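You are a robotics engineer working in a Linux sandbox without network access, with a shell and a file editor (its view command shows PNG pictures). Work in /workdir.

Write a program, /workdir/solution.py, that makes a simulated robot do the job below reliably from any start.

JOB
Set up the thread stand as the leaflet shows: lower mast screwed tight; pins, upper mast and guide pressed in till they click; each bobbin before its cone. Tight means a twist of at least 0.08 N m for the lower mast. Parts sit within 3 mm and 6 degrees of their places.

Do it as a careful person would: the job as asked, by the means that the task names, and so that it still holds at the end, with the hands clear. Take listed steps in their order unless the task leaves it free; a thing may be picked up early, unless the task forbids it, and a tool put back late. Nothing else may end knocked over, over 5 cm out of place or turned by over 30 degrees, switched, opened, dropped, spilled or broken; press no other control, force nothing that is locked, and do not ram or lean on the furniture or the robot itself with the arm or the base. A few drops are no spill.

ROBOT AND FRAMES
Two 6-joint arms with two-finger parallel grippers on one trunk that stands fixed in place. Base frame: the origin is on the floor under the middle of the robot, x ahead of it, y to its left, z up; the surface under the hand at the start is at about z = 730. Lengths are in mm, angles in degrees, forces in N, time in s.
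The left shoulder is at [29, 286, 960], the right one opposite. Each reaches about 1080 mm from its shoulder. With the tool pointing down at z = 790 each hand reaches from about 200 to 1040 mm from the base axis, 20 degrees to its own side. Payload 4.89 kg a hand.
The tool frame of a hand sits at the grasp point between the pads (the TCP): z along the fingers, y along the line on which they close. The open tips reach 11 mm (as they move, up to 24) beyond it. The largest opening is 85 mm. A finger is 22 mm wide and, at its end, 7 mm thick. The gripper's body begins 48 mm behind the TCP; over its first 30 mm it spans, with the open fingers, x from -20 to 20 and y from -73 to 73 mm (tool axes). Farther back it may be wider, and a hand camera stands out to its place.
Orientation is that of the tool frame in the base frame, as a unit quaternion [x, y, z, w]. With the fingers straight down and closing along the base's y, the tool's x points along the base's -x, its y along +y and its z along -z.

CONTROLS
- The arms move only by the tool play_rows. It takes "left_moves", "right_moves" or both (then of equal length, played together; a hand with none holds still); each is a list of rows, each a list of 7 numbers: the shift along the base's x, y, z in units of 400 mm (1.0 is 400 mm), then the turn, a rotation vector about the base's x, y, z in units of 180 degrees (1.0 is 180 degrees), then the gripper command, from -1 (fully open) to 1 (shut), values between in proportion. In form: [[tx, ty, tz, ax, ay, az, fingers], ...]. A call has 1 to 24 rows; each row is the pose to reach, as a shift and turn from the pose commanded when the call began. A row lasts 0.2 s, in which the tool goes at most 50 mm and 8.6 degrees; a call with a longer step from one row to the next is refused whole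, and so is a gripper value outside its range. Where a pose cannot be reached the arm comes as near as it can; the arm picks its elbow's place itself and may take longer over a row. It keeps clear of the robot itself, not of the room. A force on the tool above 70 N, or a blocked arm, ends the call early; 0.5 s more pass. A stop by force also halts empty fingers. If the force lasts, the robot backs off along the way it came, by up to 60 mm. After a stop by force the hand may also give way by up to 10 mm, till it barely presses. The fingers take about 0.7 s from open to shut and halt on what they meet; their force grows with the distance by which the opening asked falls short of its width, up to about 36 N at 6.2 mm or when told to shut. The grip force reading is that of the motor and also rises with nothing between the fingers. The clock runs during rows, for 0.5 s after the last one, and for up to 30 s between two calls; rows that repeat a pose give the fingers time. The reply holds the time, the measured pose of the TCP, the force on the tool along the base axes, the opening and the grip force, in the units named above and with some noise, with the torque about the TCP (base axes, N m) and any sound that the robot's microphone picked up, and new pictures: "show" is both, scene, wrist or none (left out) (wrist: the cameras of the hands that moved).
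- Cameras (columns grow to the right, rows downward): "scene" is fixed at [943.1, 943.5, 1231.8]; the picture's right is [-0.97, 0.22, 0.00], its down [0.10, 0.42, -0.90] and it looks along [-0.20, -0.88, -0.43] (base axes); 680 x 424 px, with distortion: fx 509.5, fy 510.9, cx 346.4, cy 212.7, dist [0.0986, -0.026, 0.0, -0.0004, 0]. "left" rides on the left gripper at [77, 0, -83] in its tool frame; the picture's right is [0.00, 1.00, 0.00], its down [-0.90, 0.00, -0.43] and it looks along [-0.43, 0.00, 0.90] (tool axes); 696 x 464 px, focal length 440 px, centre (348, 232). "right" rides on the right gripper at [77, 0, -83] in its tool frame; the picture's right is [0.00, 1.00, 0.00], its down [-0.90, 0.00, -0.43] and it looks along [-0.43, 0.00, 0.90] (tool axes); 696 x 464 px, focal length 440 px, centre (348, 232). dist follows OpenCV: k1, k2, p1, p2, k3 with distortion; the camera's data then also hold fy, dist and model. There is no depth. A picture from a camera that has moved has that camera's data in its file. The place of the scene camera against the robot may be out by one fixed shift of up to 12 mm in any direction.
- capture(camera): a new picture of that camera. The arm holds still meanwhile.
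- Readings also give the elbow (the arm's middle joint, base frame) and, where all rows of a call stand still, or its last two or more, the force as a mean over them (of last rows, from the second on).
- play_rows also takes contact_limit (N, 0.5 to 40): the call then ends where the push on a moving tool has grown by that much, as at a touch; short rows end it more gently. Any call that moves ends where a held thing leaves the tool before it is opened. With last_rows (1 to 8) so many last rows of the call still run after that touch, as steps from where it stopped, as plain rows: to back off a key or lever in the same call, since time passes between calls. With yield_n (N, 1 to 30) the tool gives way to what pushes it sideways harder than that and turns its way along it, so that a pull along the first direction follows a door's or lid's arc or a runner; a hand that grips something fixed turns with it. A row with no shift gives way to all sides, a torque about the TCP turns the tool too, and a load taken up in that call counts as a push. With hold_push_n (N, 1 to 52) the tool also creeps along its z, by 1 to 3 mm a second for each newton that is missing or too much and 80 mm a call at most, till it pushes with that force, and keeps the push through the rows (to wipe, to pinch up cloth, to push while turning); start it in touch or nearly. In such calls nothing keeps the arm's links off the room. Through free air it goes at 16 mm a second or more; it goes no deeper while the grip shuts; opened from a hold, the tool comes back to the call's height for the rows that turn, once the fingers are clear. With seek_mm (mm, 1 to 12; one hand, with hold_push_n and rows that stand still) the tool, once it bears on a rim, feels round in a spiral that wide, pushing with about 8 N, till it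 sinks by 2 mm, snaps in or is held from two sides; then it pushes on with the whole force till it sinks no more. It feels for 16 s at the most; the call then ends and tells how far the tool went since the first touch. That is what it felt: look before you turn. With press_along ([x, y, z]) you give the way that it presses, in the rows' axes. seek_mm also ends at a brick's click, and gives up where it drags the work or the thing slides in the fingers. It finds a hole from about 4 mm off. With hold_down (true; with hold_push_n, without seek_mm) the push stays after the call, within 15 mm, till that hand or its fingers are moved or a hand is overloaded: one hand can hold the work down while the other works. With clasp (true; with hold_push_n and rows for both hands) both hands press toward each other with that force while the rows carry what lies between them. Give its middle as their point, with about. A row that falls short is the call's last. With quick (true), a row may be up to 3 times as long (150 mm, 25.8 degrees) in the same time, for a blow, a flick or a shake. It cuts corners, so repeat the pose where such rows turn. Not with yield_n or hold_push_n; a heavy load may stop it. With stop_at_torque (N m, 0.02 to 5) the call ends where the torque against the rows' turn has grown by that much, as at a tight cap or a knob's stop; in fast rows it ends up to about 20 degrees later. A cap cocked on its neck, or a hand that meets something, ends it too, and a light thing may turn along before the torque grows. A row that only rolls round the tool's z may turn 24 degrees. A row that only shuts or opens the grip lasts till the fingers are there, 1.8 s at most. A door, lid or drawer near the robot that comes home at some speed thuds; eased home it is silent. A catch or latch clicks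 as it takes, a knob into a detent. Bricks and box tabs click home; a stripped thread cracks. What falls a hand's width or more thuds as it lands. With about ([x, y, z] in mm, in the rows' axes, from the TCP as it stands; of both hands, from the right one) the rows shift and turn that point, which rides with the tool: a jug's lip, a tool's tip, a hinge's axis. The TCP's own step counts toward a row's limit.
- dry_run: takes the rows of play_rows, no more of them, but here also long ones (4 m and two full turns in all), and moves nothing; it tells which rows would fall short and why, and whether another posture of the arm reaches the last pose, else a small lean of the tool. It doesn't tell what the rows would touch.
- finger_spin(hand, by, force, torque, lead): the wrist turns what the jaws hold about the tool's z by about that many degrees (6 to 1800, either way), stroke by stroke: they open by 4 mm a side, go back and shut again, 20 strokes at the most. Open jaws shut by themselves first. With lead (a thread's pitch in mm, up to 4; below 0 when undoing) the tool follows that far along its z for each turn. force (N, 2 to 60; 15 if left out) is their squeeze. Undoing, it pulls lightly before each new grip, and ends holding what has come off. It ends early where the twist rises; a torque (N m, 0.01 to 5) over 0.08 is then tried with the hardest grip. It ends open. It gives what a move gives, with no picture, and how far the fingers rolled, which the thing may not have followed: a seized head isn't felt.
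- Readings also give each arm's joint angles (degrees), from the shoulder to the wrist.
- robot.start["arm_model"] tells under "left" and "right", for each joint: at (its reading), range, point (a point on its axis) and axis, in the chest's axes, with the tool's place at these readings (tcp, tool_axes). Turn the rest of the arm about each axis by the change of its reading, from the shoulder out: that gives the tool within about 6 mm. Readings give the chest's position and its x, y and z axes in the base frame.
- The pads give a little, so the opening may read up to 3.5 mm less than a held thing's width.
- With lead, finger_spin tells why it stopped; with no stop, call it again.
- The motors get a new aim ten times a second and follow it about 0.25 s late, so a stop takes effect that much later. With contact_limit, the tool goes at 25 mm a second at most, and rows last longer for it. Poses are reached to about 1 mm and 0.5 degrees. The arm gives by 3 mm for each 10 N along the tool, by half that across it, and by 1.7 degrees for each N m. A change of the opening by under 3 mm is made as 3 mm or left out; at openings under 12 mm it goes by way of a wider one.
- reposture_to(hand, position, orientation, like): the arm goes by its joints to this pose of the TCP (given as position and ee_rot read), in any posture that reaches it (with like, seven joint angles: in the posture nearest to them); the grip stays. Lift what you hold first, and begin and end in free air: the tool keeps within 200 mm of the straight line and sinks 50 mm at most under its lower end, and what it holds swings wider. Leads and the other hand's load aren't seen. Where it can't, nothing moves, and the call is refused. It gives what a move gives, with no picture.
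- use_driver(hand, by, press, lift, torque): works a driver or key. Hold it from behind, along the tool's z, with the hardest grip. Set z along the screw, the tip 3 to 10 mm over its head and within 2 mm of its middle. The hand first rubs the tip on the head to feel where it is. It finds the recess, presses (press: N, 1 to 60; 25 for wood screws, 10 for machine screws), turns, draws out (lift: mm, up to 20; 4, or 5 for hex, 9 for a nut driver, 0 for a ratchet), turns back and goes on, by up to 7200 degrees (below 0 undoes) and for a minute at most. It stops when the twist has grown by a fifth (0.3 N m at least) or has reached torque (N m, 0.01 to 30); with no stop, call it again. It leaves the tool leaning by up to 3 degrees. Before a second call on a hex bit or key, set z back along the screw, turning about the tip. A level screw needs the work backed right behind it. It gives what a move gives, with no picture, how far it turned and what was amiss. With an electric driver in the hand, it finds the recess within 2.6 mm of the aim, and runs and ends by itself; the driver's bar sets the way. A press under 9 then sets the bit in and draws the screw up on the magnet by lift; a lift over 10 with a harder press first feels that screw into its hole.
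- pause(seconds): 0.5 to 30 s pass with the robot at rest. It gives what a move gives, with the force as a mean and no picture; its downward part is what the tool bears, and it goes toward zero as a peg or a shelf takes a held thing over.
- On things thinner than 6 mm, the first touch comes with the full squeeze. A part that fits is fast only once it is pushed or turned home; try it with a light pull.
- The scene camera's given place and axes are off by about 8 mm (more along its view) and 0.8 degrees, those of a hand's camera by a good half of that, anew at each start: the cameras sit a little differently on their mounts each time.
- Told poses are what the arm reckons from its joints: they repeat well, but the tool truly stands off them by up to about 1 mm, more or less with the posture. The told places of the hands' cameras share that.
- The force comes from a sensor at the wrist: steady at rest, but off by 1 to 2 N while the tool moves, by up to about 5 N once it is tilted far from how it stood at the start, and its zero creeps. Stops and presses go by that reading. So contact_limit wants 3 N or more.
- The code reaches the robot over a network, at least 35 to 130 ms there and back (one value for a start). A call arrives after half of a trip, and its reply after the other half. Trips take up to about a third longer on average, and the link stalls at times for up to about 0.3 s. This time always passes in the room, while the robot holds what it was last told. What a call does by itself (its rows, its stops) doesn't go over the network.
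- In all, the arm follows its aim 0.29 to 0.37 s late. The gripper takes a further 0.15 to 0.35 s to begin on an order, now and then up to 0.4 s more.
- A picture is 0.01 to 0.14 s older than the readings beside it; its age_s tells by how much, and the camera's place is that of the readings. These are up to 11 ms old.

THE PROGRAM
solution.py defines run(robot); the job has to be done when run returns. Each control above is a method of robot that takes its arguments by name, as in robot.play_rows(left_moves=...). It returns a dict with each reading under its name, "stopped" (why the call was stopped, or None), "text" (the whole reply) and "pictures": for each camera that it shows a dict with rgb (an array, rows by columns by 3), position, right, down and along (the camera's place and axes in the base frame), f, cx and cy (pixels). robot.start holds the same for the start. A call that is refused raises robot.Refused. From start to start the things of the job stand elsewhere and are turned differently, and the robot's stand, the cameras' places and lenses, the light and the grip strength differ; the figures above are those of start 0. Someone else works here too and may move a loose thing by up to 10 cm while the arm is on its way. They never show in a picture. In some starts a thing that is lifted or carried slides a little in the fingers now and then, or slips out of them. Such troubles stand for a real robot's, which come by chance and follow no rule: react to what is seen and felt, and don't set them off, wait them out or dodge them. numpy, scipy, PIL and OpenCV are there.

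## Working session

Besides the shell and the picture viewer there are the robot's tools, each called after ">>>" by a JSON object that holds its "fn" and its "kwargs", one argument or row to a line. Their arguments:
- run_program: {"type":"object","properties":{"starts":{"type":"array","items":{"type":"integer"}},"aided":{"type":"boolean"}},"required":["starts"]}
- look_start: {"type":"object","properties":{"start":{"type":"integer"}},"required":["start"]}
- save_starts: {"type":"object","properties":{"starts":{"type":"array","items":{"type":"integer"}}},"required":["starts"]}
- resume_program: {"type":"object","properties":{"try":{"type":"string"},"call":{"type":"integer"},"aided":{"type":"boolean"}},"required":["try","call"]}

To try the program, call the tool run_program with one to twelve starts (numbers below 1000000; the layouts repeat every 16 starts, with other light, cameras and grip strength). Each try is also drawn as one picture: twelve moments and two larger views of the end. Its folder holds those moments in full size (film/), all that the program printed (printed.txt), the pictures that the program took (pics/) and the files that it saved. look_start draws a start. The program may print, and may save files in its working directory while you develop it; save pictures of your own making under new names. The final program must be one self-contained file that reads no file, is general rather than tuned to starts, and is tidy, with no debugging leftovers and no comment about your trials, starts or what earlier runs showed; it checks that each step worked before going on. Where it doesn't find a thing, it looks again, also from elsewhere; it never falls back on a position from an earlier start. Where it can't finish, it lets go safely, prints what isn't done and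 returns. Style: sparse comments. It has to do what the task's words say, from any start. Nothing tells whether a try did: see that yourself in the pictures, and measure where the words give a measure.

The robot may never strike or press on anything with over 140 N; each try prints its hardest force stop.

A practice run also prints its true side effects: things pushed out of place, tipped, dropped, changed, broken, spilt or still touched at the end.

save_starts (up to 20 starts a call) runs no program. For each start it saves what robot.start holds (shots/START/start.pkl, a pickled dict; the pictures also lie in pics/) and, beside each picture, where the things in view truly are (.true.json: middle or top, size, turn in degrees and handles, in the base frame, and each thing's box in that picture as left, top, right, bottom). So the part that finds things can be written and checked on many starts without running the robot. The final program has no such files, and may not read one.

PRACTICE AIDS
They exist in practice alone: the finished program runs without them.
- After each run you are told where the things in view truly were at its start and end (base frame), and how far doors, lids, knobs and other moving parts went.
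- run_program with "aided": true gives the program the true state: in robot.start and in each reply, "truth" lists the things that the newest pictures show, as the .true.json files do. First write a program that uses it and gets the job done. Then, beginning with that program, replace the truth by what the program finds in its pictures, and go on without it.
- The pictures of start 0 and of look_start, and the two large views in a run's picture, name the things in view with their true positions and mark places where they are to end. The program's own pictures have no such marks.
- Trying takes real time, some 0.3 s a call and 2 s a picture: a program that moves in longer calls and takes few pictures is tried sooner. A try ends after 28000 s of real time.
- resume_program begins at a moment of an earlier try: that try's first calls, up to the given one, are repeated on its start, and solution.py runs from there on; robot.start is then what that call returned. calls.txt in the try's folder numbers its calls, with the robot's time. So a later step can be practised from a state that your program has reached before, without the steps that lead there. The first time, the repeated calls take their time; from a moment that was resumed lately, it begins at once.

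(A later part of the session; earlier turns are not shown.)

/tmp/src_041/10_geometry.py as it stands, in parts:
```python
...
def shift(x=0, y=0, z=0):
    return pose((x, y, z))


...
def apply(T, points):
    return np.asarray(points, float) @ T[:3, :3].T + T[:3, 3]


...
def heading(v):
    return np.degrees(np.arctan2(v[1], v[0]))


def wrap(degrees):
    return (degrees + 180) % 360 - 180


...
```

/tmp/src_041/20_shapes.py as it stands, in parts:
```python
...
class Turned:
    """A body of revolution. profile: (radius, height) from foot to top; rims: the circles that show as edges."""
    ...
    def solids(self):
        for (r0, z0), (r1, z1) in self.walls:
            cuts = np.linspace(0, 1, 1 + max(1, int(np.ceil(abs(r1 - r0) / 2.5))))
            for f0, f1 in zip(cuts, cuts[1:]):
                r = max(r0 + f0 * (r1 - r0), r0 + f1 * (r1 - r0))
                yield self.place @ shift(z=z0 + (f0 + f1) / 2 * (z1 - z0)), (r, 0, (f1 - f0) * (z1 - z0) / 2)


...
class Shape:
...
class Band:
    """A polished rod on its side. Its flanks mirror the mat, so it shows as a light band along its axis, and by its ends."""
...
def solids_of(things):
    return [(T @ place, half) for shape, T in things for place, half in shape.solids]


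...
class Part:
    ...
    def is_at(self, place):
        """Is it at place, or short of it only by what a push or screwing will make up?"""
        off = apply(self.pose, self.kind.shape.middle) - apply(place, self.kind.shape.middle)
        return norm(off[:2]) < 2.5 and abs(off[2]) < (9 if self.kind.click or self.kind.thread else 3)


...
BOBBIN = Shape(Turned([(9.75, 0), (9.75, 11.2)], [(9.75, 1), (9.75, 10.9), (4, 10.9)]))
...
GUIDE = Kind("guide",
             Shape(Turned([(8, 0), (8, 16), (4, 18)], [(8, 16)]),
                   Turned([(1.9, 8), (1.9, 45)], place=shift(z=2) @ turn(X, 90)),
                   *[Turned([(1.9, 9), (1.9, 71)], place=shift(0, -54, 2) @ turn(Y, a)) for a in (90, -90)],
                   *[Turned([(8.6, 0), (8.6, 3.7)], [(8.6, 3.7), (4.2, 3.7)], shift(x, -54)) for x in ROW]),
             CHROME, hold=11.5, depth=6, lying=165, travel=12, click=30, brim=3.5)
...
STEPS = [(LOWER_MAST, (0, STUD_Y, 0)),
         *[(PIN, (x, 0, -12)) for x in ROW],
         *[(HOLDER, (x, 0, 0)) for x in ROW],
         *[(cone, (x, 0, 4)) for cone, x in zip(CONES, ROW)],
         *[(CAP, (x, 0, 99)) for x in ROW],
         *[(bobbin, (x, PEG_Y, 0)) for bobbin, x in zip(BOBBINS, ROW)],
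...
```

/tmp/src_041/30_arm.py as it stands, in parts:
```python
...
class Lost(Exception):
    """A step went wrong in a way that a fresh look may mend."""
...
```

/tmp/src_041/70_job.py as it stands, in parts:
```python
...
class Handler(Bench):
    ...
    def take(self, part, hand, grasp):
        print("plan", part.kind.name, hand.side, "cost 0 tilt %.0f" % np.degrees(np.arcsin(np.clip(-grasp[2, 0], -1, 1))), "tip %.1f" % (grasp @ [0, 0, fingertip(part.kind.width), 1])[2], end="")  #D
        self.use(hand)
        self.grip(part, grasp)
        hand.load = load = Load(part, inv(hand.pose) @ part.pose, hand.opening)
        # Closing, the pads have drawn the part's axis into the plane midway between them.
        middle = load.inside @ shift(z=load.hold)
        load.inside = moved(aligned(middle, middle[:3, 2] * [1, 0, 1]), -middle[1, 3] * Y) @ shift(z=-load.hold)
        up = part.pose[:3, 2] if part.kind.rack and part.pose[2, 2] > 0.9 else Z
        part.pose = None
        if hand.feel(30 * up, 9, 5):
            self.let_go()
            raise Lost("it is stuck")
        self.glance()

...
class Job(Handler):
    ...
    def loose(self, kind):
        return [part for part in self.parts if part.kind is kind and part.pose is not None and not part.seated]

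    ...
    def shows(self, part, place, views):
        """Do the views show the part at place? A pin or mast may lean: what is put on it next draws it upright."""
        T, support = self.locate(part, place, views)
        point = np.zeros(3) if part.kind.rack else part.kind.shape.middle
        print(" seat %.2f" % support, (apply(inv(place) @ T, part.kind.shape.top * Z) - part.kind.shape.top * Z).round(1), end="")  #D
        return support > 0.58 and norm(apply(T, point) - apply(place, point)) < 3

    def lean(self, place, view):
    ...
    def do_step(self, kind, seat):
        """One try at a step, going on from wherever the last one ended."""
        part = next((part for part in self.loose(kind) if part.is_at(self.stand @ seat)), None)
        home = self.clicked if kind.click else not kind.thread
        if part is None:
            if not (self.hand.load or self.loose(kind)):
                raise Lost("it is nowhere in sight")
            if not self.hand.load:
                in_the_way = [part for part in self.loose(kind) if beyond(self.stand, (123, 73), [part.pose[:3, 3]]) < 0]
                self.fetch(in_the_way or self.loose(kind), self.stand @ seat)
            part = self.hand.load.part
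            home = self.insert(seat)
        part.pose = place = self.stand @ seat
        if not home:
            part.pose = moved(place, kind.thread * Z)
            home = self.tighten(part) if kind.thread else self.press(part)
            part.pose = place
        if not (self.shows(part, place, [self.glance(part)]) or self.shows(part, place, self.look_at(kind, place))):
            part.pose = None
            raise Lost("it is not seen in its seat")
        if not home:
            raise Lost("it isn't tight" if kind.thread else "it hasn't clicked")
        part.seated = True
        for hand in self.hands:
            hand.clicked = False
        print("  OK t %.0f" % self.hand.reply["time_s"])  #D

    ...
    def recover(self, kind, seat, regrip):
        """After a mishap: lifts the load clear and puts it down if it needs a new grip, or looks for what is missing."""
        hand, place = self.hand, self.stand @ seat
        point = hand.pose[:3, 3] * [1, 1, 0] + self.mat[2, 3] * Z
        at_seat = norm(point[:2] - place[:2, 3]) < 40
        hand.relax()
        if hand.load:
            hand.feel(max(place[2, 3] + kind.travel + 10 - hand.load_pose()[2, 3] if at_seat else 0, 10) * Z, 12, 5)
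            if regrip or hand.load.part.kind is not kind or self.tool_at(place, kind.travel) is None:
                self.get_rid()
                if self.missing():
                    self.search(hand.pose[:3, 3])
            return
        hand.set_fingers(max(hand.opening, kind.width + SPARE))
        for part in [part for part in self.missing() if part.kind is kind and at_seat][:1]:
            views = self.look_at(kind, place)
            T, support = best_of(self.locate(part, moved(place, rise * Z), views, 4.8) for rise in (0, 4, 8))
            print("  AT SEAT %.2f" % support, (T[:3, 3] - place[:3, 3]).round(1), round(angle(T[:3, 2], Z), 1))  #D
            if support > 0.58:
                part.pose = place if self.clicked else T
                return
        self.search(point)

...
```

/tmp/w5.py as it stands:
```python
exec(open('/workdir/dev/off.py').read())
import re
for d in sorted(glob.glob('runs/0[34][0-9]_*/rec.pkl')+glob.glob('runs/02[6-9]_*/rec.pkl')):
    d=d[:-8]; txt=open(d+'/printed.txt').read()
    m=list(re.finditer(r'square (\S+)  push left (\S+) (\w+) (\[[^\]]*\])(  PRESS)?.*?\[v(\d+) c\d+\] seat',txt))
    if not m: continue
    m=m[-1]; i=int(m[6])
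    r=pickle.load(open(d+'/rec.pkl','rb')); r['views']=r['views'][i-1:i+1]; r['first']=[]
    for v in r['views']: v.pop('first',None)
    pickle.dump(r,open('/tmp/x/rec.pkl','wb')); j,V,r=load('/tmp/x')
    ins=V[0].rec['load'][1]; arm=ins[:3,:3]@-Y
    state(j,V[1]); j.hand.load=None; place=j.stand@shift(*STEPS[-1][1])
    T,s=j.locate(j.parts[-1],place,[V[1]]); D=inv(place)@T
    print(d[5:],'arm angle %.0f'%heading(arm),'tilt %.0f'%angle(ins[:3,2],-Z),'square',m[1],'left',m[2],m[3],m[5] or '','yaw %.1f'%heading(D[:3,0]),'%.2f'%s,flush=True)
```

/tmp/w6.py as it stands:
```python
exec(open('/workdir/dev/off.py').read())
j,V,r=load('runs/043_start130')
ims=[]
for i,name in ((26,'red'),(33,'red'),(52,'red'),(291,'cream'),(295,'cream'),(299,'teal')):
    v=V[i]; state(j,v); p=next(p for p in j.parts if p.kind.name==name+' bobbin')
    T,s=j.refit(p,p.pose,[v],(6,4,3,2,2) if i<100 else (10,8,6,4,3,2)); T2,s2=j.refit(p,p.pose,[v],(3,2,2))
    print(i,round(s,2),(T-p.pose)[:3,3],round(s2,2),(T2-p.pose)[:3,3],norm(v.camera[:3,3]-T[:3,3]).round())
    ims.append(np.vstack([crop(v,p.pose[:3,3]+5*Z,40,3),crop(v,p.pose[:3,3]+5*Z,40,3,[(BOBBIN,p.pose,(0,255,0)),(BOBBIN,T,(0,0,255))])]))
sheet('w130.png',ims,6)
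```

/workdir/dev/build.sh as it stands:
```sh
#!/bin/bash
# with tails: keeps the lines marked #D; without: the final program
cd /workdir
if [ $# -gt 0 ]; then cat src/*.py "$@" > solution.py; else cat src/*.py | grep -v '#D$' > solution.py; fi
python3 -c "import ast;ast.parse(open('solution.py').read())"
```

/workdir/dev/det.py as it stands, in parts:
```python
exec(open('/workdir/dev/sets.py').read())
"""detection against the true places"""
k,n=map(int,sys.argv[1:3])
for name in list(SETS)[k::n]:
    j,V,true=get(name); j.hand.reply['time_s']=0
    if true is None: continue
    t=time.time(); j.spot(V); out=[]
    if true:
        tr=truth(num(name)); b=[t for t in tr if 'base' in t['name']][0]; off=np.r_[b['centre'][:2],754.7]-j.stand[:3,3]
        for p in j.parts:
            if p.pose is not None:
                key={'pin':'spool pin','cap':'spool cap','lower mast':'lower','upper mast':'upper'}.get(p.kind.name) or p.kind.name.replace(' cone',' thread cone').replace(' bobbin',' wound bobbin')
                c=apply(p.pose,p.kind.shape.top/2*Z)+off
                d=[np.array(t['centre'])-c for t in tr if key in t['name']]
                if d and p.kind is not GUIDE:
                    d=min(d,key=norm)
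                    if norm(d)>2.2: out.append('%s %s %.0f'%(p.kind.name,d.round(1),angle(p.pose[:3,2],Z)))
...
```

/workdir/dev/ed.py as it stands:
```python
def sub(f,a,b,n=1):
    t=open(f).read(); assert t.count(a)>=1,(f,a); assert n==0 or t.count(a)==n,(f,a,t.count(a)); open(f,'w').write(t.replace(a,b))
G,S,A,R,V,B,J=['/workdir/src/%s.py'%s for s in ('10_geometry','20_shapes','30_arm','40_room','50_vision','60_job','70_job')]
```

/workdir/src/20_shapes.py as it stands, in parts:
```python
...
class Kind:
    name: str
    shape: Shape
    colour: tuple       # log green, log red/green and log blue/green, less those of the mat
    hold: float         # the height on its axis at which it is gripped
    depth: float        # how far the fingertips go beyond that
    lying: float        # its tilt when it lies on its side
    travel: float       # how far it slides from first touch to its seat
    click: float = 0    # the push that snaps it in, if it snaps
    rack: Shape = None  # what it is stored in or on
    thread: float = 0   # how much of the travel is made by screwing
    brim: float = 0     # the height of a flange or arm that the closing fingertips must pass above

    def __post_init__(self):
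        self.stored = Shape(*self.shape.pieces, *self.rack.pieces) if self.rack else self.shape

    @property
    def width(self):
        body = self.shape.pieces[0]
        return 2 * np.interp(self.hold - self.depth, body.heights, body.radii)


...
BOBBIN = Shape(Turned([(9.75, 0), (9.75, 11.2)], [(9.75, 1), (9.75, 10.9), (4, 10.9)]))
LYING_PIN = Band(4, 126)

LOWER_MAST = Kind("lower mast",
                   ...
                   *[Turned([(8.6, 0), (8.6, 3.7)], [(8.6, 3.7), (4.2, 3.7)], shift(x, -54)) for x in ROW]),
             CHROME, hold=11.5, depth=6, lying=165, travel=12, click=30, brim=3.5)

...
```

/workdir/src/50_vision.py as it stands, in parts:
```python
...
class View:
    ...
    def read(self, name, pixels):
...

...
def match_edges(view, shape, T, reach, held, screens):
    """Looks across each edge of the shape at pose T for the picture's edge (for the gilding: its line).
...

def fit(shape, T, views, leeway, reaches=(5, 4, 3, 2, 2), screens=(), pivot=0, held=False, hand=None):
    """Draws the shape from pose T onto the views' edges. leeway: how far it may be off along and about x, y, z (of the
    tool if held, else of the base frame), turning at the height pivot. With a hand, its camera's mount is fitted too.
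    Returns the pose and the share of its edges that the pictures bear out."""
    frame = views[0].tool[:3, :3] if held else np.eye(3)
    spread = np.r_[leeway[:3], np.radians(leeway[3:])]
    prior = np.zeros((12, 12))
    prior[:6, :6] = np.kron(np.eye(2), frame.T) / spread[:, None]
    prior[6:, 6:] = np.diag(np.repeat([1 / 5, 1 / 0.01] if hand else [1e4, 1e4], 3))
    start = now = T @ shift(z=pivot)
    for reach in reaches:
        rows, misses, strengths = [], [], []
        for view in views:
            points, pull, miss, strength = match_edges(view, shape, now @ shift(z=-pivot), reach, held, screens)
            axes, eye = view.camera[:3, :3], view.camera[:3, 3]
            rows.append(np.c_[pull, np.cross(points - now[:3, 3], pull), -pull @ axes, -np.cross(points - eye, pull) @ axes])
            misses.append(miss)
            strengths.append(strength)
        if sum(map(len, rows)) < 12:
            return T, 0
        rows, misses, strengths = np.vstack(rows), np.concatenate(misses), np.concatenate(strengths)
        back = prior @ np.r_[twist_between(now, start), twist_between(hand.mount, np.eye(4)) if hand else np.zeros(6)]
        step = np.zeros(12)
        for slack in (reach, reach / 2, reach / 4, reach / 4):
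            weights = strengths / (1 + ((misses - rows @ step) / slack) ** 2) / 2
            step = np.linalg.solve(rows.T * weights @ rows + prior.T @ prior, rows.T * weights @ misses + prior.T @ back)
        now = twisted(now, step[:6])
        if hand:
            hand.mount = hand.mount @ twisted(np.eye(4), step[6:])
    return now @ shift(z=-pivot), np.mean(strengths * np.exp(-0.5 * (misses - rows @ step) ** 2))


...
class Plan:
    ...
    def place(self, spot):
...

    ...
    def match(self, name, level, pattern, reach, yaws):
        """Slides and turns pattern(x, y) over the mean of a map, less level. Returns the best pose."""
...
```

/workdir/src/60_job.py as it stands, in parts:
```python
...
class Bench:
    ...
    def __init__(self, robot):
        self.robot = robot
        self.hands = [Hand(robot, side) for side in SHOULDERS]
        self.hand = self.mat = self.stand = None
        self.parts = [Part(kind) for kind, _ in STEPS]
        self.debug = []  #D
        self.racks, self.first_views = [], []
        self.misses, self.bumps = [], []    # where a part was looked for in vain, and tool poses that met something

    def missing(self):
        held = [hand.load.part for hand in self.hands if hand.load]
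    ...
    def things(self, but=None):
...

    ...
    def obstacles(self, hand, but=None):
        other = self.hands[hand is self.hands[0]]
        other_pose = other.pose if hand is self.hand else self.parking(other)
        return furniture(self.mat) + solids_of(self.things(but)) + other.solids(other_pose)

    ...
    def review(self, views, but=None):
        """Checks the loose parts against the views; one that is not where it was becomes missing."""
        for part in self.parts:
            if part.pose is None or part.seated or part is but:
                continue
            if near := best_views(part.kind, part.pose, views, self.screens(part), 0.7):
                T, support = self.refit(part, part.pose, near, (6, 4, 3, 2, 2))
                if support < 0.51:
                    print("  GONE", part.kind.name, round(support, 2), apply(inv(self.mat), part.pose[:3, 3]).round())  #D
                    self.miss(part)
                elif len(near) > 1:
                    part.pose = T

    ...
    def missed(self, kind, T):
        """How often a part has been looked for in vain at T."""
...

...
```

```bash
cd /workdir && export OMP_NUM_THREADS=1 && cat > /tmp/e3.py <<'EOF'
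exec(open('/workdir/dev/ed.py').read())
sub(S,'''LYING_PIN = Band(4, 126)
''','''GLARING_BOBBIN = Shape(Turned([(9.75, 0), (9.75, 11.1), (10.9, 11.1), (10.9, 11.8)], [(9.75, 1), (10.9, 11.6), (3.2, 11.6)]))
LOOKS = {BOBBIN: (BOBBIN, GLARING_BOBBIN)}    # its clear flange shows only where it mirrors a light
LYING_PIN = Band(4, 126)
''')
sub(S,'travel=12, click=30, brim=3.5)','travel=12, click=15, brim=3.5)')
sub(S,"    click: float = 0    # the push that snaps it in, if it snaps\n","    click: float = 0    # for one that snaps in, the push given while it is held; a fingertip gives any more\n")
sub(V,'''def fit(shape, T, views''','''def agreement(misses, strengths):
    return np.sum(strengths * np.exp(-0.5 * misses ** 2)) / max(len(misses), 1)


def fit(shape, T, views''')
sub(V,'''            points, pull, miss, strength = match_edges(view, shape, now @ shift(z=-pivot), reach, held, screens)
''','''            matches = [match_edges(view, look, now @ shift(z=-pivot), reach, held, screens)
                       for look in LOOKS.get(shape, [shape])]
            points, pull, miss, strength = max(matches, key=lambda match: agreement(*match[2:]))
''')
sub(V,'np.mean(strengths * np.exp(-0.5 * (misses - rows @ step) ** 2))','agreement(misses - rows @ step, strengths)')
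sub(B,'''                if support < 0.51:''','''                if support < 0.51 * 0.8 ** self.missed(part.kind, T):''')
sub(B,'''and tool poses that met something
''','''and tool poses that met something
        self.doubts = []                    # a part that may be in its seat although it wasn't seen there
''')
sub(B,'solids_of(self.things(but)) + other.solids(other_pose)','solids_of(self.things(but) + self.doubts) + other.solids(other_pose)')
sub(J,'''        point = np.zeros(3) if part.kind.rack else part.kind.shape.middle
''','''        point = np.zeros(3) if part.kind.rack else part.kind.shape.middle * Z
        turned = abs(wrap(heading(T[:3, 0]) - heading(place[:3, 0]))) if part.kind is GUIDE else 0
''')
sub(J,'norm(apply(T, point) - apply(place, point)) < 3\n','norm(apply(T, point) - apply(place, point)) < 3 and turned < 6\n')
sub(J,'''        part = next((part for part in self.loose(kind) if part.is_at(self.stand @ seat)), None)
        home = self.clicked if kind.click else not kind.thread
        if part is None:
            if not (self.hand.load or self.loose(kind)):
                raise Lost("it is nowhere in sight")
''','''        if not (self.hand.load or self.loose(kind)):
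            raise Lost("it is nowhere in sight")
        self.doubts = []
        part = next((part for part in self.loose(kind) if part.is_at(self.stand @ seat)), None)
        home = self.clicked if kind.click else not kind.thread
        if part is None:
''')
sub(J,'''            part.pose = None
            raise Lost("it is not seen in its seat")
''','''            if not (kind.click and home):
                part.pose, self.doubts = None, [(kind.shape, place)]
                raise Lost("it is not seen in its seat")
            print(f"{kind.name}: it has clicked, but may not sit true")
''')
sub(J,"at_seat = norm(point[:2] - place[:2, 3]) < 40\n","at_seat = self.doubts or norm(point[:2] - place[:2, 3]) < 40\n")
EOF
python3 /tmp/e3.py && python3 /tmp/w6.py && sed -n '/def insert/,/def from_above/p;/def press/,/def assemble/p' src/70_job.py
```

```text
26 0.89 [ 0.27 -0.26 -0.21] 0.89 [ 0.27 -0.25 -0.21] 319.0
33 0.93 [ 0.4  -0.13 -0.02] 0.93 [ 0.41 -0.14 -0.02] 267.0
52 0.84 [ 0.44 -0.38  0.02] 0.84 [ 0.44 -0.39  0.02] 376.0
291 0.89 [-0.26 -0.2   0.24] 0.89 [-0.25 -0.21  0.24] 196.0
295 0.89 [-0.04 -0.24 -0.05] 0.89 [-0.04 -0.24 -0.05] 196.0
299 0.84 [-0.18 -0.03 -0.09] 0.84 [-0.18 -0.03 -0.09] 195.0
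    def insert(self, seat):
        """Puts the load in its seat and lets go. True if it is home."""
        hand, kind = self.hand, self.hand.load.part.kind
        view = self.carry(self.stand @ seat, kind.travel)
        if self.base_in_view(view) > 0.08 and not self.check_stand(view):
            self.find_stand()
            view = self.carry(self.stand @ seat, kind.travel)
        place = self.stand @ seat
        hand.clicked = False
        left = self.lower(place, kind.travel, self.lean(place, view), kind.thread)
        if kind.click and not hand.clicked:
            if kind is GUIDE:
                self.square(place)
            hand.push_down(left, kind.click)
            left = hand.load_pose()[2, 3] - place[2, 3]
            print("  push left %.1f" % left, hand.clicked, hand.reply[hand.side + "_ft_force"], end="")  #D
        if left > kind.thread + 4 and not hand.clicked:
            raise Lost(f"it sticks {left:.0f} mm above its seat")
        self.let_go()
        return hand.clicked or not (kind.click or kind.thread)

    def from_above(self, part, height, opening):
    def press(self, part):
        """Presses on the part's top with a shut finger's tip. True once it clicks."""
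        hand = self.hand
        tool = part.pose @ self.from_above(part, part.kind.shape.top + 12, 0) @ shift(y=3)
        hand.set_fingers(0)
        self.travel(tool)
        hand.clicked = False
        for force in (28, 38):
            if not hand.clicked:
                hand.push_down(hand.pose[2, 3] - tool[2, 3] + 12, force)
                print("  PRESS", force, hand.clicked, hand.reply[hand.side + "_ft_force"], (hand.pose[2, 3] - tool[2, 3]).round(1), end="")  #D
        hand.back_off()
        return hand.clicked

    def do_step(self, kind, seat):
        """One try at a step, going on from wherever the last one ended."""
        if not (self.hand.load or self.loose(kind)):
            raise Lost("it is nowhere in sight")
        self.doubts = []
        part = next((part for part in self.loose(kind) if part.is_at(self.stand @ seat)), None)
        home = self.clicked if kind.click else not kind.thread
        if part is None:
            if not self.hand.load:
                in_the_way = [part for part in self.loose(kind) if beyond(self.stand, (123, 73), [part.pose[:3, 3]]) < 0]
                self.fetch(in_the_way or self.loose(kind), self.stand @ seat)
            part = self.hand.load.part
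            home = self.insert(seat)
        part.pose = place = self.stand @ seat
        if not home:
            part.pose = moved(place, kind.thread * Z)
            home = self.tighten(part) if kind.thread else self.press(part)
            part.pose = place
        if not (self.shows(part, place, [self.glance(part)]) or self.shows(part, place, self.look_at(kind, place))):
            if not (kind.click and home):
                part.pose, self.doubts = None, [(kind.shape, place)]
                raise Lost("it is not seen in its seat")
            print(f"{kind.name}: it has clicked, but may not sit true")
        if not home:
            raise Lost("it isn't tight" if kind.thread else "it hasn't clicked")
        part.seated = True
        for hand in self.hands:
            hand.clicked = False
        print("  OK t %.0f" % self.hand.reply["time_s"])  #D

    def look_at(self, kind, place):
        front, point = heading(self.stand[:3, 1]), apply(place, kind.shape.middle)
        return [view for yaw in (-50, 50) for view in self.look(point, 260, yaw=front + yaw, tilt=10)]

    def recover(self, kind, seat, regrip):
        """After a mishap: lifts the load clear and puts it down if it needs a new grip, or looks for what is missing."""
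        hand, place = self.hand, self.stand @ seat
        point = hand.pose[:3, 3] * [1, 1, 0] + self.mat[2, 3] * Z
        at_seat = self.doubts or norm(point[:2] - place[:2, 3]) < 40
        hand.relax()
        if hand.load:
            hand.feel(max(place[2, 3] + kind.travel + 10 - hand.load_pose()[2, 3] if at_seat else 0, 10) * Z, 12, 5)
            if regrip or hand.load.part.kind is not kind or self.tool_at(place, kind.travel) is None:
                self.get_rid()
                if self.missing():
                    self.search(hand.pose[:3, 3])
            return
        hand.set_fingers(max(hand.opening, kind.width + SPARE))
        for part in [part for part in self.missing() if part.kind is kind and at_seat][:1]:
            views = self.look_at(kind, place)
            T, support = best_of(self.locate(part, moved(place, rise * Z), views, 4.8) for rise in (0, 4, 8))
            print("  AT SEAT %.2f" % support, (T[:3, 3] - place[:3, 3]).round(1), round(angle(T[:3, 2], Z), 1))  #D
            if support > 0.58:
                part.pose = place if self.clicked else T
                return
        self.search(point)

    def assemble(self):
```

```bash
cd /workdir && export OMP_NUM_THREADS=1 && cat > /tmp/e4.py <<'EOF'
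exec(open('/workdir/dev/ed.py').read())
sub(J,"        if left > kind.thread + 4 and not hand.clicked:","        if left > kind.thread + (6 if kind.click else 4) and not hand.clicked:")
EOF
python3 /tmp/e4.py; cat > dev/short.py <<'EOF'

# ---- dev tail: only the masts, one bobbin and the guide
_asm=Job.assemble
def _asm2(j):
    STEPS[:]=[STEPS[k] for k in (0,13,16,17)]; _asm(j)
Job.assemble=_asm2
EOF
dev/build.sh dev/rec.py dev/short.py
```

```text
(no output)
```

>>> {"fn": "run_program", "kwargs": {
  "starts": [130,131,134,135],
  "aided": true
}}

```text
start 130: the program ran to its end; ended at 322 s after 108 calls; force stops 0; side effects: none; picture: runs/044_start130/film.png
truly, at the start (base frame, mm): stand base middle [425.0, 550.0, 754.0], turned -90.0 degrees; cone holder middle [375.0, 739.0, 759.0], turned -35.0 degrees; red thread cone middle [295.0, 570.0, 786.0], turned 152.0 degrees; spool cap middle [508.0, 352.0, 749.0], turned 105.0 degrees; red wound bobbin middle [551.0, 428.0, 745.0], turned -41.0 degrees; cone holder middle [331.0, 876.0, 759.0], turned -34.0 degrees; cream thread cone middle [444.0, 896.0, 786.0], turned -135.0 degrees; spool cap middle [662.0, 268.0, 740.0], turned 4.0 degrees; cream wound bobbin middle [555.0, 500.0, 745.0], turned -90.0 degrees; cone holder middle [296.0, 676.0, 759.0], turned 94.0 degrees; teal thread cone middle [490.0, 756.0, 786.0], turned 8.0 degrees; spool cap middle [273.0, 372.0, 745.0], turned -75.0 degrees; teal wound bobbin middle [471.0, 699.0, 745.0], turned -149.0 degrees; spool pin middle [565.0, 855.0, 802.0], turned -90.0 degrees; spool pin middle [565.0, 800.0, 802.0], turned -90.0 degrees; spool pin middle [565.0, 745.0, 802.0], turned -90.0 degrees
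truly, at the end (base frame, mm): stand base middle [425.0, 550.0, 754.0], turned -90.0 degrees; cone holder middle [375.0, 739.0, 759.0], turned -35.0 degrees; red thread cone middle [295.0, 570.0, 786.0], turned 152.0 degrees; spool cap middle [508.0, 352.0, 749.0], turned 105.0 degrees; red wound bobbin middle [373.0, 630.0, 761.0], turned 5.0 degrees; cone holder middle [331.0, 876.0, 759.0], turned -34.0 degrees; cream thread cone middle [444.0, 896.0, 786.0], turned -135.0 degrees; spool cap middle [662.0, 268.0, 740.0], turned 4.0 degrees; cream wound bobbin middle [555.0, 500.0, 745.0], turned -90.0 degrees; cone holder middle [296.0, 676.0, 759.0], turned 94.0 degrees; teal thread cone middle [490.0, 756.0, 786.0], turned 8.0 degrees; spool cap middle [273.0, 372.0, 745.0], turned -75.0 degrees; teal wound bobbin middle [471.0, 699.0, 745.0], turned -149.0 degrees; spool pin middle [565.0, 855.0, 802.0], turned -90.0 degrees; spool pin middle [565.0, 800.0, 802.0], turned -90.0 degrees; spool pin middle [565.0, 745.0, 802.0], turned -90.0 degrees
calib left 14 0.95 [424.1 549.1 754.6] -89.97
mat [  1.8  25.  -16.1]
  spot cap 0.71 [ 175. -178.    7.] 25
   lying pin 0.84 new 0.00 [ 126. -162.   -3.] 89
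   lying pin 0.87 new 0.00 [-276. -157.    1.] 92
plan lower mast left cost 0 tilt 0 tip 70.0 [v14 c32] close 0.76 [ 0.   0.5 -0. ] 0.0 grip 14.1/14.0 35N
 [v15 c37] [v16 c39] hand 0.72 0.72 [-0.1 -0.3 -0.1] -0.3   stand 0.98/0.63 [-0.3 -0.3 -0.2]  sunk 8.0 [-0.  0.]  left 3.9 [5.2, 0.4, -3.5] [v17 c46] close 0.77 [ 0.6 -0.2  0.3] 0.4 grip 14.1/14.0 36N
  spin 930.0 None [478.9 549.8 849.9]
  spin 18.0 the twist at the wrist rose to the torque asked for [479.7 549.7 850.2]
 [v18 c55] seat 0.76 [0.7 0.4 0. ]  OK t 209
plan red bobbin left cost 0 tilt 0 tip 2.5 [v19 c58] close 0.83 [-0.4  0.2 -0.2] 0.0 grip 20.0/19.5 36N
 [v20 c63] [v21 c65] hand 0.68 0.68 [ 0.1 -0.5  0. ] -0.2   stand 1.00/0.31 [ 0.4 -0.2  0. ]  sunk 8.2 [-0.1  0.5]  left 0.4 [0.0, -0.2, 1.2] [v22 c71] seat 0.88 [-0.2  0.3  0. ]  OK t 240
plan upper mast left cost 0 tilt 0 tip 80.0 [v23 c73] close 0.80 [ 0.3 -0.3  0. ] 0.0 grip 10.0/10.0 36N
 [v24 c78] [v25 c80] hand 0.73 0.73 [-0.1 -0.4 -0.2] -0.1   stand 0.97/0.62 [-0.5  0.3 -0.2]  sunk 7.8 [ 0.4 -0.1]  left 11.2 [0.9, -0.8, 0.1]  push left -0.9 True [1.1, -2.4, 0.7] [v26 c86] seat 0.76 [-0.   0.5  0. ]  OK t 269
plan guide left cost 0 tilt 0 tip 5.5 [v27 c89] close 0.73 [-0.1  0.5 -0.4] 0.0 grip 15.5/16.0 36N
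 [v28 c94] [v29 c96] hand 0.78 0.78 [ 0.2 -0.5 -0.1] 0.1   stand 0.96/0.64 [ 0.2 -0.  -0. ]  lean 0.70 [ 0.3 -0.2  0. ]  sunk 7.1 [ 0.4 -0.4]  left 4.9 [0.4, -0.2, 0.0] [v30 c99] hand 0.77 0.77 [-0.  -0.1  0. ] -0.1   square 0.0  push left 0.7 False [0.0, -0.8, 1.3]  PRESS 28 True [-1.5, -0.4, 4.3] -12.3 [v31 c107] seat 0.73 [ 0.4  0.7 -0.1]  OK t 316
real 551 s, cpu 81 s

start 131: the program ran to its end; ended at 337 s after 129 calls; force stops 0; side effects: none; picture: runs/044_start131/film.png
truly, at the start (base frame, mm): stand base middle [747.0, 93.0, 754.0], turned -134.0 degrees; cone holder middle [856.0, 241.0, 759.0], turned -134.0 degrees; red thread cone middle [540.0, -291.0, 786.0], turned -169.0 degrees; spool cap middle [679.0, -140.0, 749.0], turned 174.0 degrees; red wound bobbin middle [978.0, 171.0, 745.0], turned 49.0 degrees; cone holder middle [665.0, 227.0, 756.0], turned -69.0 degrees; cream thread cone middle [953.0, 392.0, 786.0], turned 167.0 degrees; spool cap middle [650.0, -265.0, 749.0], turned -173.0 degrees; cream wound bobbin middle [745.0, -74.0, 745.0], turned -129.0 degrees; cone holder middle [881.0, 310.0, 759.0], turned -143.0 degrees; teal thread cone middle [940.0, 206.0, 786.0], turned -134.0 degrees; spool cap middle [576.0, 93.0, 749.0], turned -53.0 degrees; teal wound bobbin middle [848.0, 10.0, 745.0], turned -134.0 degrees; spool pin middle [1060.0, 215.0, 802.0], turned -134.0 degrees; spool pin middle [1022.0, 176.0, 802.0], turned -134.0 degrees; spool pin middle [984.0, 136.0, 802.0], turned -134.0 degrees
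truly, at the end (base frame, mm): stand base middle [747.0, 92.0, 754.0], turned -134.0 degrees; cone holder middle [856.0, 241.0, 759.0], turned -134.0 degrees; red thread cone middle [540.0, -291.0, 786.0], turned -169.0 degrees; spool cap middle [679.0, -140.0, 749.0], turned 174.0 degrees; red wound bobbin middle [766.0, 186.0, 761.0], turned 49.0 degrees; cone holder middle [665.0, 227.0, 756.0], turned -69.0 degrees; cream thread cone middle [953.0, 392.0, 786.0], turned 167.0 degrees; spool cap middle [650.0, -265.0, 749.0], turned -173.0 degrees; cream wound bobbin middle [745.0, -74.0, 745.0], turned -129.0 degrees; cone holder middle [881.0, 310.0, 759.0], turned -143.0 degrees; teal thread cone middle [627.0, -68.0, 786.0], turned -164.0 degrees; spool cap middle [576.0, 93.0, 749.0], turned -53.0 degrees; teal wound bobbin middle [848.0, 10.0, 745.0], turned -134.0 degrees; spool pin middle [1060.0, 215.0, 802.0], turned -134.0 degrees; spool pin middle [1022.0, 176.0, 802.0], turned -134.0 degrees; spool pin middle [984.0, 136.0, 802.0], turned -134.0 degrees
calib left 14 0.93 [746.7  92.9 754.6] -133.99
mat [ -1.   24.3 -16. ]
   lying cap 0.57 new 0.00 [ 129. -168.    6.] 110
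   lying cap 0.63 new 0.00 [242. 184.   2.] 104
plan lower mast left cost 0 tilt 10 tip 70.2 [v14 c31] close 0.84 [ 0.3  0.2 -0.3] 0.0 grip 14.1/14.0 37N
 [v15 c36] [v16 c38] hand 0.81 0.81 [-0.2  0.1 -0. ] 0.3   stand 0.94/0.51 [-0.1 -0.   0.1]  sunk 8.1 [0.5 0.3]  left 4.2 [5.5, -1.8, -3.4] [v17 c45] close 0.88 [-0.1 -0.5 -0.7] 0.2 grip 14.1/14.0 36N
  spin 930.0 None [785.3  54.4 848.9]
  spin 47.0 the twist at the wrist rose to the torque asked for [786.5  55.3 849.3]
 [v18 c54] seat 0.89 [ 0.3 -0.1 -0. ]  OK t 187
  ASIDE teal cone
plan teal cone left cost 0 tilt 10 tip 58.2 [v19 c57] close 0.92 [ 0.2  0.2 -0.4] 0.0 grip 43.1/43.3 37N
 [v20 c62] [v21 c65] hand 0.92 0.92 [ 0.   0.1 -0. ] 0.1   left 0.1 [0.2, -1.0, 0.2]red bobbin: it first had to be freed
 [v22 c71] [v23 c73] [v24 c75]plan red bobbin left cost 0 tilt 20 tip 5.5 [v25 c77] close 0.96 [0.1 0.4 0.2] 0.0 grip 19.9/19.5 37N
 [v26 c82] [v27 c84] hand 0.89 0.89 [-0.1  0.  -0.2] -0.2   stand 0.97/0.34 [ 0.3 -0.2  0.1]  sunk 7.4 [0.4 0.4]  left -0.4 [0.7, -0.9, 0.5] [v28 c90] seat 0.95 [-0.3 -0.4  0.1]  OK t 251
plan upper mast left cost 0 tilt 10 tip 80.2 [v29 c92] close 0.89 [ 0.3  0.1 -0.4] 0.0 grip 10.1/10.0 37N
 [v30 c97] [v31 c99] hand 0.70 0.82 [0.4 0.  1.4] -0.2 SLID  stand 0.98/0.49 [-0.5 -0.2  0. ]  sunk 7.6 [0.2 0.6]  left 11.4 [0.4, -0.6, -0.5]  push left -0.5 True [-0.5, -0.3, 20.9] [v32 c106] seat 0.83 [-1.3 -0.8 -0.1]  OK t 283
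plan guide left cost 0 tilt 0 tip 5.5 [v33 c109] close 0.81 [0.5 0.6 0.1] 0.0 grip 16.0/16.0 37N
 [v34 c114] [v35 c116] hand 0.79 0.79 [ 0.2  0.1 -0.2] -0.0   stand 0.97/0.59 [-0.2  0.1 -0.1]  lean 0.86 [ 0.9  1.  -0. ]  sunk 8.5 [ 0.4 -0.5]  left 3.6 [-0.5, 0.8, 0.4] [v36 c120] hand 0.80 0.80 [ 0.   0.  -0.1] -0.0   square -0.3  push left 0.7 False [-0.2, -0.3, 1.4]  PRESS 28 True [1.4, -1.1, 2.8] -12.0 [v37 c128] seat 0.79 [-0.7 -0.4 -0.2]  OK t 331
real 591 s, cpu 31 s

start 134: the program ran to its end; ended at 329 s after 123 calls; force stops 0; side effects: none; picture: runs/044_start134/film.png
truly, at the start (base frame, mm): stand base middle [425.0, 550.0, 754.0], turned -90.0 degrees; cone holder middle [400.0, 732.0, 759.0], turned -90.0 degrees; red thread cone middle [475.0, 360.0, 786.0], turned -54.0 degrees; spool cap middle [323.0, 590.0, 749.0], turned -82.0 degrees; red wound bobbin middle [578.0, 423.0, 745.0], turned -12.0 degrees; cone holder middle [569.0, 947.0, 759.0], turned 55.0 degrees; cream thread cone middle [443.0, 930.0, 786.0], turned 26.0 degrees; spool cap middle [296.0, 533.0, 749.0], turned 138.0 degrees; cream wound bobbin middle [490.0, 710.0, 745.0], turned 94.0 degrees; cone holder middle [352.0, 844.0, 759.0], turned 66.0 degrees; teal thread cone middle [485.0, 765.0, 786.0], turned -90.0 degrees; spool cap middle [605.0, 249.0, 749.0], turned -142.0 degrees; teal wound bobbin middle [555.0, 560.0, 745.0], turned -90.0 degrees; spool pin middle [565.0, 855.0, 802.0], turned -90.0 degrees; spool pin middle [565.0, 800.0, 802.0], turned -90.0 degrees; spool pin middle [565.0, 745.0, 802.0], turned -90.0 degrees
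truly, at the end (base frame, mm): stand base middle [425.0, 550.0, 754.0], turned -90.0 degrees; cone holder middle [400.0, 732.0, 759.0], turned -90.0 degrees; red thread cone middle [475.0, 360.0, 786.0], turned -54.0 degrees; spool cap middle [323.0, 590.0, 749.0], turned -82.0 degrees; red wound bobbin middle [373.0, 630.0, 761.0], turned 21.0 degrees; cone holder middle [569.0, 947.0, 759.0], turned 55.0 degrees; cream thread cone middle [443.0, 930.0, 786.0], turned 26.0 degrees; spool cap middle [296.0, 533.0, 749.0], turned 137.0 degrees; cream wound bobbin middle [490.0, 710.0, 745.0], turned 94.0 degrees; cone holder middle [352.0, 844.0, 759.0], turned 66.0 degrees; teal thread cone middle [485.0, 765.0, 786.0], turned -90.0 degrees; spool cap middle [605.0, 249.0, 749.0], turned -142.0 degrees; teal wound bobbin middle [555.0, 560.0, 745.0], turned -90.0 degrees; spool pin middle [565.0, 855.0, 802.0], turned -90.0 degrees; spool pin middle [565.0, 800.0, 802.0], turned -90.0 degrees; spool pin middle [565.0, 745.0, 802.0], turned -90.0 degrees
calib left 14 0.96 [425.3 550.5 754.7] -90.02
mat [  7.3  26.4 -16. ]
plan lower mast left cost 0 tilt 0 tip 70.0 [v14 c32] close 0.84 [ 0.1  0.1 -0.1] 0.0 grip 13.9/14.0 31N
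 [v15 c37] [v16 c39] hand 0.82 0.82 [-0.  -0.2  0.2] -0.2   stand 0.98/0.61 [-0.  -0.4 -0.2]  sunk 7.9 [0.  0.5]  left 3.8 [0.4, -0.4, -2.6] [v17 c46] close 0.83 [0.1 0.2 0.1] 0.3 grip 13.9/14.0 31N
  spin 930.0 None [479.3 549.9 849.8]
  spin 47.0 the twist at the wrist rose to the torque asked for [480.6 551.8 849.9]
 [v18 c55] seat 0.84 [0.3 0.3 0. ]  OK t 192
plan red bobbin left cost 0 tilt 0 tip 2.5 [v19 c59] close 0.91 [-0.4 -0.   0. ] 0.0 grip 0.0/19.5 24N
red bobbin: the fingers didn't close on it
 [v20 c66] [v21 c68] [v22 c70]  spot red bobbin 0.92 [ 69. 128.   6.] 0
   TRUTH red wound bobbin [-0.7  0.1  0.5] 0
plan red bobbin left cost 0 tilt 0 tip 2.5 [v23 c72] close 0.95 [-0.3  0.1 -0.1] 0.0 grip 20.5/19.5 30N
 [v24 c77] [v25 c79] hand 0.67 0.67 [-0.5 -0.2 -0.4] -0.3   stand 0.98/0.40 [ 0.2 -0.2  0.2]  sunk 7.6 [-0.4  0.3]  left 0.1 [0.2, -0.1, 0.5] [v26 c85] seat 0.82 [-0.1 -0.3  0. ]  OK t 245
plan upper mast left cost 0 tilt 0 tip 80.0 [v27 c87] close 0.88 [ 0.1 -0.1  0. ] 0.0 grip 9.9/10.0 31N
 [v28 c92] [v29 c94] hand 0.81 0.81 [ 0.  -0.2 -0.1] 0.0   stand 0.97/0.61 [ 0.1  0.4 -0.2]  sunk 7.6 [0.1 0.1]  left 11.4 [0.0, -0.2, -0.8]  push left -5.2 True [-3.1, -2.4, 20.8] [v30 c101] seat 0.84 [-0.2 -0.3 -0. ]  OK t 275
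plan guide left cost 0 tilt 0 tip 5.5 [v31 c104] close 0.82 [ 0.  -0.   0.2] 0.0 grip 15.5/16.0 30N
 [v32 c109] [v33 c111] hand 0.69 0.69 [-0.1 -0.2 -0.4] 0.2   stand 0.97/0.48 [-0.2  0.  -0.1]  lean 0.83 [-0.1 -0.  -0. ]  sunk 8.2 [0.3 0.1]  left 3.8 [0.0, -0.4, -0.6] [v34 c114] hand 0.69 0.69 [ 0.1  0.  -0.2] -0.0   square 0.4  push left 1.1 False [-1.1, -1.2, 1.3]  PRESS 28 True [-0.3, -0.3, 3.5] -12.4 [v35 c122] seat 0.83 [ 0.1  0.3 -0.1]  OK t 323
real 547 s, cpu 26 s

start 135: the program ran to its end; ended at 306 s after 113 calls; force stops 0; side effects: none; picture: runs/044_start135/film.png
truly, at the start (base frame, mm): stand base middle [425.0, 550.0, 754.0], turned -90.0 degrees; cone holder middle [388.0, 745.0, 759.0], turned -104.0 degrees; red thread cone middle [342.0, 263.0, 786.0], turned -125.0 degrees; spool cap middle [505.0, 352.0, 749.0], turned -62.0 degrees; red wound bobbin middle [581.0, 457.0, 745.0], turned 137.0 degrees; cone holder middle [595.0, 950.0, 759.0], turned 15.0 degrees; cream thread cone middle [305.0, 720.0, 786.0], turned 164.0 degrees; spool cap middle [294.0, 351.0, 749.0], turned 65.0 degrees; cream wound bobbin middle [555.0, 500.0, 745.0], turned -90.0 degrees; cone holder middle [680.0, 818.0, 750.0], turned -117.0 degrees; teal thread cone middle [485.0, 765.0, 786.0], turned -90.0 degrees; spool cap middle [570.0, 163.0, 749.0], turned -62.0 degrees; teal wound bobbin middle [555.0, 560.0, 745.0], turned -90.0 degrees; spool pin middle [565.0, 855.0, 802.0], turned -90.0 degrees; spool pin middle [565.0, 800.0, 802.0], turned -90.0 degrees; spool pin middle [565.0, 745.0, 802.0], turned -90.0 degrees
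truly, at the end (base frame, mm): stand base middle [425.0, 550.0, 754.0], turned -90.0 degrees; cone holder middle [388.0, 745.0, 759.0], turned -104.0 degrees; red thread cone middle [342.0, 263.0, 786.0], turned -125.0 degrees; spool cap middle [505.0, 352.0, 749.0], turned -62.0 degrees; red wound bobbin middle [373.0, 630.0, 761.0], turned 167.0 degrees; cone holder middle [595.0, 950.0, 759.0], turned 15.0 degrees; cream thread cone middle [305.0, 720.0, 786.0], turned 164.0 degrees; spool cap middle [294.0, 351.0, 749.0], turned 65.0 degrees; cream wound bobbin middle [555.0, 500.0, 745.0], turned -90.0 degrees; cone holder middle [680.0, 818.0, 750.0], turned -117.0 degrees; teal thread cone middle [485.0, 765.0, 786.0], turned -90.0 degrees; spool cap middle [570.0, 163.0, 749.0], turned -62.0 degrees; teal wound bobbin middle [555.0, 560.0, 745.0], turned -90.0 degrees; spool pin middle [565.0, 855.0, 802.0], turned -90.0 degrees; spool pin middle [565.0, 800.0, 802.0], turned -90.0 degrees; spool pin middle [565.0, 745.0, 802.0], turned -90.0 degrees
calib left 14 0.94 [424.9 549.8 754.7] -90.02
mat [ -0.1  26.3 -16.1]
plan lower mast left cost 0 tilt 0 tip 70.0 [v14 c32] close 0.86 [-0.3  0.6  0. ] 0.0 grip 14.1/14.0 28N
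 [v15 c37] [v16 c39] hand 0.84 0.84 [0.  0.3 0.1] -0.2   stand 0.98/0.65 [-0.3 -0.1 -0.1]  sunk 7.8 [-0.1 -0.1]  left 4.0 [1.8, 0.1, -2.9] [v17 c46] close 0.88 [ 0.6 -0.1 -1. ] 0.1 grip 14.1/14.0 28N
  spin 930.0 None [479.9 550.  848.2]
  spin 50.0 the twist at the wrist rose to the torque asked for [480.  549.8 848.2]
 [v18 c55] seat 0.86 [ 0.6  0.4 -0. ]  OK t 191
plan red bobbin left cost 0 tilt 0 tip 2.5 [v19 c59] close 0.91 [-0.1  0.3  0.3] 0.0 grip 19.9/19.5 28N
 [v20 c64] [v21 c66] hand 0.76 0.76 [-0.1  0.2  0.2] 0.1   stand 0.97/0.41 [ 0.9 -0.2 -0.1]  sunk 1.6 [0.4 0.5]  sunk 7.3 [ 0.2 -0.1]  left 0.1 [0.3, -0.3, 1.5] [v22 c74] seat 0.81 [ 0.2 -0.3  0. ]  OK t 226
plan upper mast left cost 0 tilt 0 tip 80.0 [v23 c76] close 0.84 [-0.3  0.1  0.1] 0.0 grip 10.1/10.0 28N
 [v24 c81] [v25 c83] hand 0.86 0.86 [ 0.1  0.2 -0. ] 0.0   stand 0.98/0.62 [-0.9  0.  -0.1]  sunk 7.9 [0.2 0. ]  left 11.1 [0.4, 0.5, 0.0]  push left -5.1 True [-1.6, 0.2, 21.3] [v26 c90] seat 0.83 [-0.5  0.8  0. ]  OK t 256
plan guide left cost 0 tilt 0 tip 5.5 [v27 c93] close 0.84 [-0.1  0.3  0. ] 0.0 grip 15.6/16.0 28N
 [v28 c98] [v29 c101] hand 0.84 0.84 [-0.1  0.2 -0.4] 0.0   stand 0.97/0.62 [ 0.2 -0.1 -0.1]  lean 0.82 [0.5 0.2 0. ]  sunk 8.7 [0.1 0.4]  left 3.3 [0.5, 0.1, 0.6] [v30 c104] hand 0.85 0.85 [ 0.  0. -0.] -0.0   square -0.2  push left 0.7 False [-0.9, 0.7, 2.2]  PRESS 28 True [0.3, -0.1, 5.1] -13.6 [v31 c112] seat 0.85 [-0.4  0.6 -0.2]  OK t 300
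real 441 s, cpu 19 s
```

```bash
cd /workdir && export OMP_NUM_THREADS=1 && sed -i "s#sorted(glob.glob('runs/0\[34\]\[0-9\]_\*/rec.pkl')+glob.glob('runs/02\[6-9\]_\*/rec.pkl'))#sorted(glob.glob('runs/044*/rec.pkl'))#" /tmp/w5.py && python3 /tmp/w5.py; (timeout 450 python3 dev/det.py 0 2 > /tmp/d0.txt 2>&1 & timeout 450 python3 dev/det.py 1 2 > /tmp/d1.txt 2>&1; wait); cat /tmp/d0.txt /tmp/d1.txt | cut -c1-200
```

```text
044_start130 arm angle -30 tilt 0 square 0.0 left 0.7 False   PRESS yaw 0.3 0.73
044_start131 arm angle -60 tilt 0 square -0.3 left 0.7 False   PRESS yaw 0.7 0.79
044_start134 arm angle -45 tilt 0 square 0.4 left 1.1 False   PRESS yaw -0.6 0.83
044_start135 arm angle 30 tilt 0 square -0.2 left 0.7 False   PRESS yaw -0.3 0.85
  spot cream cone 0.68 [-280. -116.   59.] 0
010_start32 28s [] []
010_start35 16s [] []
010_start38 11s [] []
  spot cream cone 0.72 [-294.   37.   59.] 0
010_start42 30s [] []
010_start44 28s [] []
  spot cream cone 0.72 [ -43. -158.   59.] 0
015_start1 30s [] []
017_start49 17s [] []
018_start56 11s [] []
021_start29 24s [] []
026_start64 11s [] []
026_start69 12s [] []
026_start74 16s [] []
631.4765625
010_start34 10s [] []
010_start37 10s [] []
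010_start40 10s [] []
010_start43 23s [] []
011_start0 11s [] []
016_start13 23s [] []
018_start54 24s [] []
021_start20 16s [] ['red cone [ 2.2 -3.7 -0.7] 0']
021_start31 35s [] []
026_start66 11s [] []
026_start72 39s [] []
637.03515625
```

```bash
cd /workdir && cat dev/build.sh && dev/build.sh && wc -l solution.py && grep -n "print(" solution.py; grep -n "#D" solution.py; grep -n "open(\|pickle\|import " solution.py; python -m py_compile solution.py && cp solution.py /tmp/final_045.py && cp -r src /tmp/src_045
```

```text
#!/bin/bash
# with tails: keeps the lines marked #D; without: the final program
cd /workdir
if [ $# -gt 0 ]; then cat src/*.py "$@" > solution.py; else cat src/*.py | grep -v '#D$' > solution.py; fi
python3 -c "import ast;ast.parse(open('solution.py').read())"
1851 solution.py
1772:            print(f"{kind.name}: it has clicked, but may not sit true")
1817:                    print(f"{kind.name}: {trouble}")
1837:            print(f"Trying again: {trouble}")
1847:        print(f"Stopped: {trouble}. Not done:", ", ".join(kind.name for kind, _ in STEPS[job.done:]))
1851:        print(f"The hand could not be withdrawn: {trouble}")
6:from contextlib import suppress
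7:from dataclasses import dataclass
8:from functools import lru_cache
9:from itertools import islice, product
11:import cv2
12:import numpy as np
13:from numpy.linalg import inv, norm
14:from scipy.spatial.transform import Rotation
```

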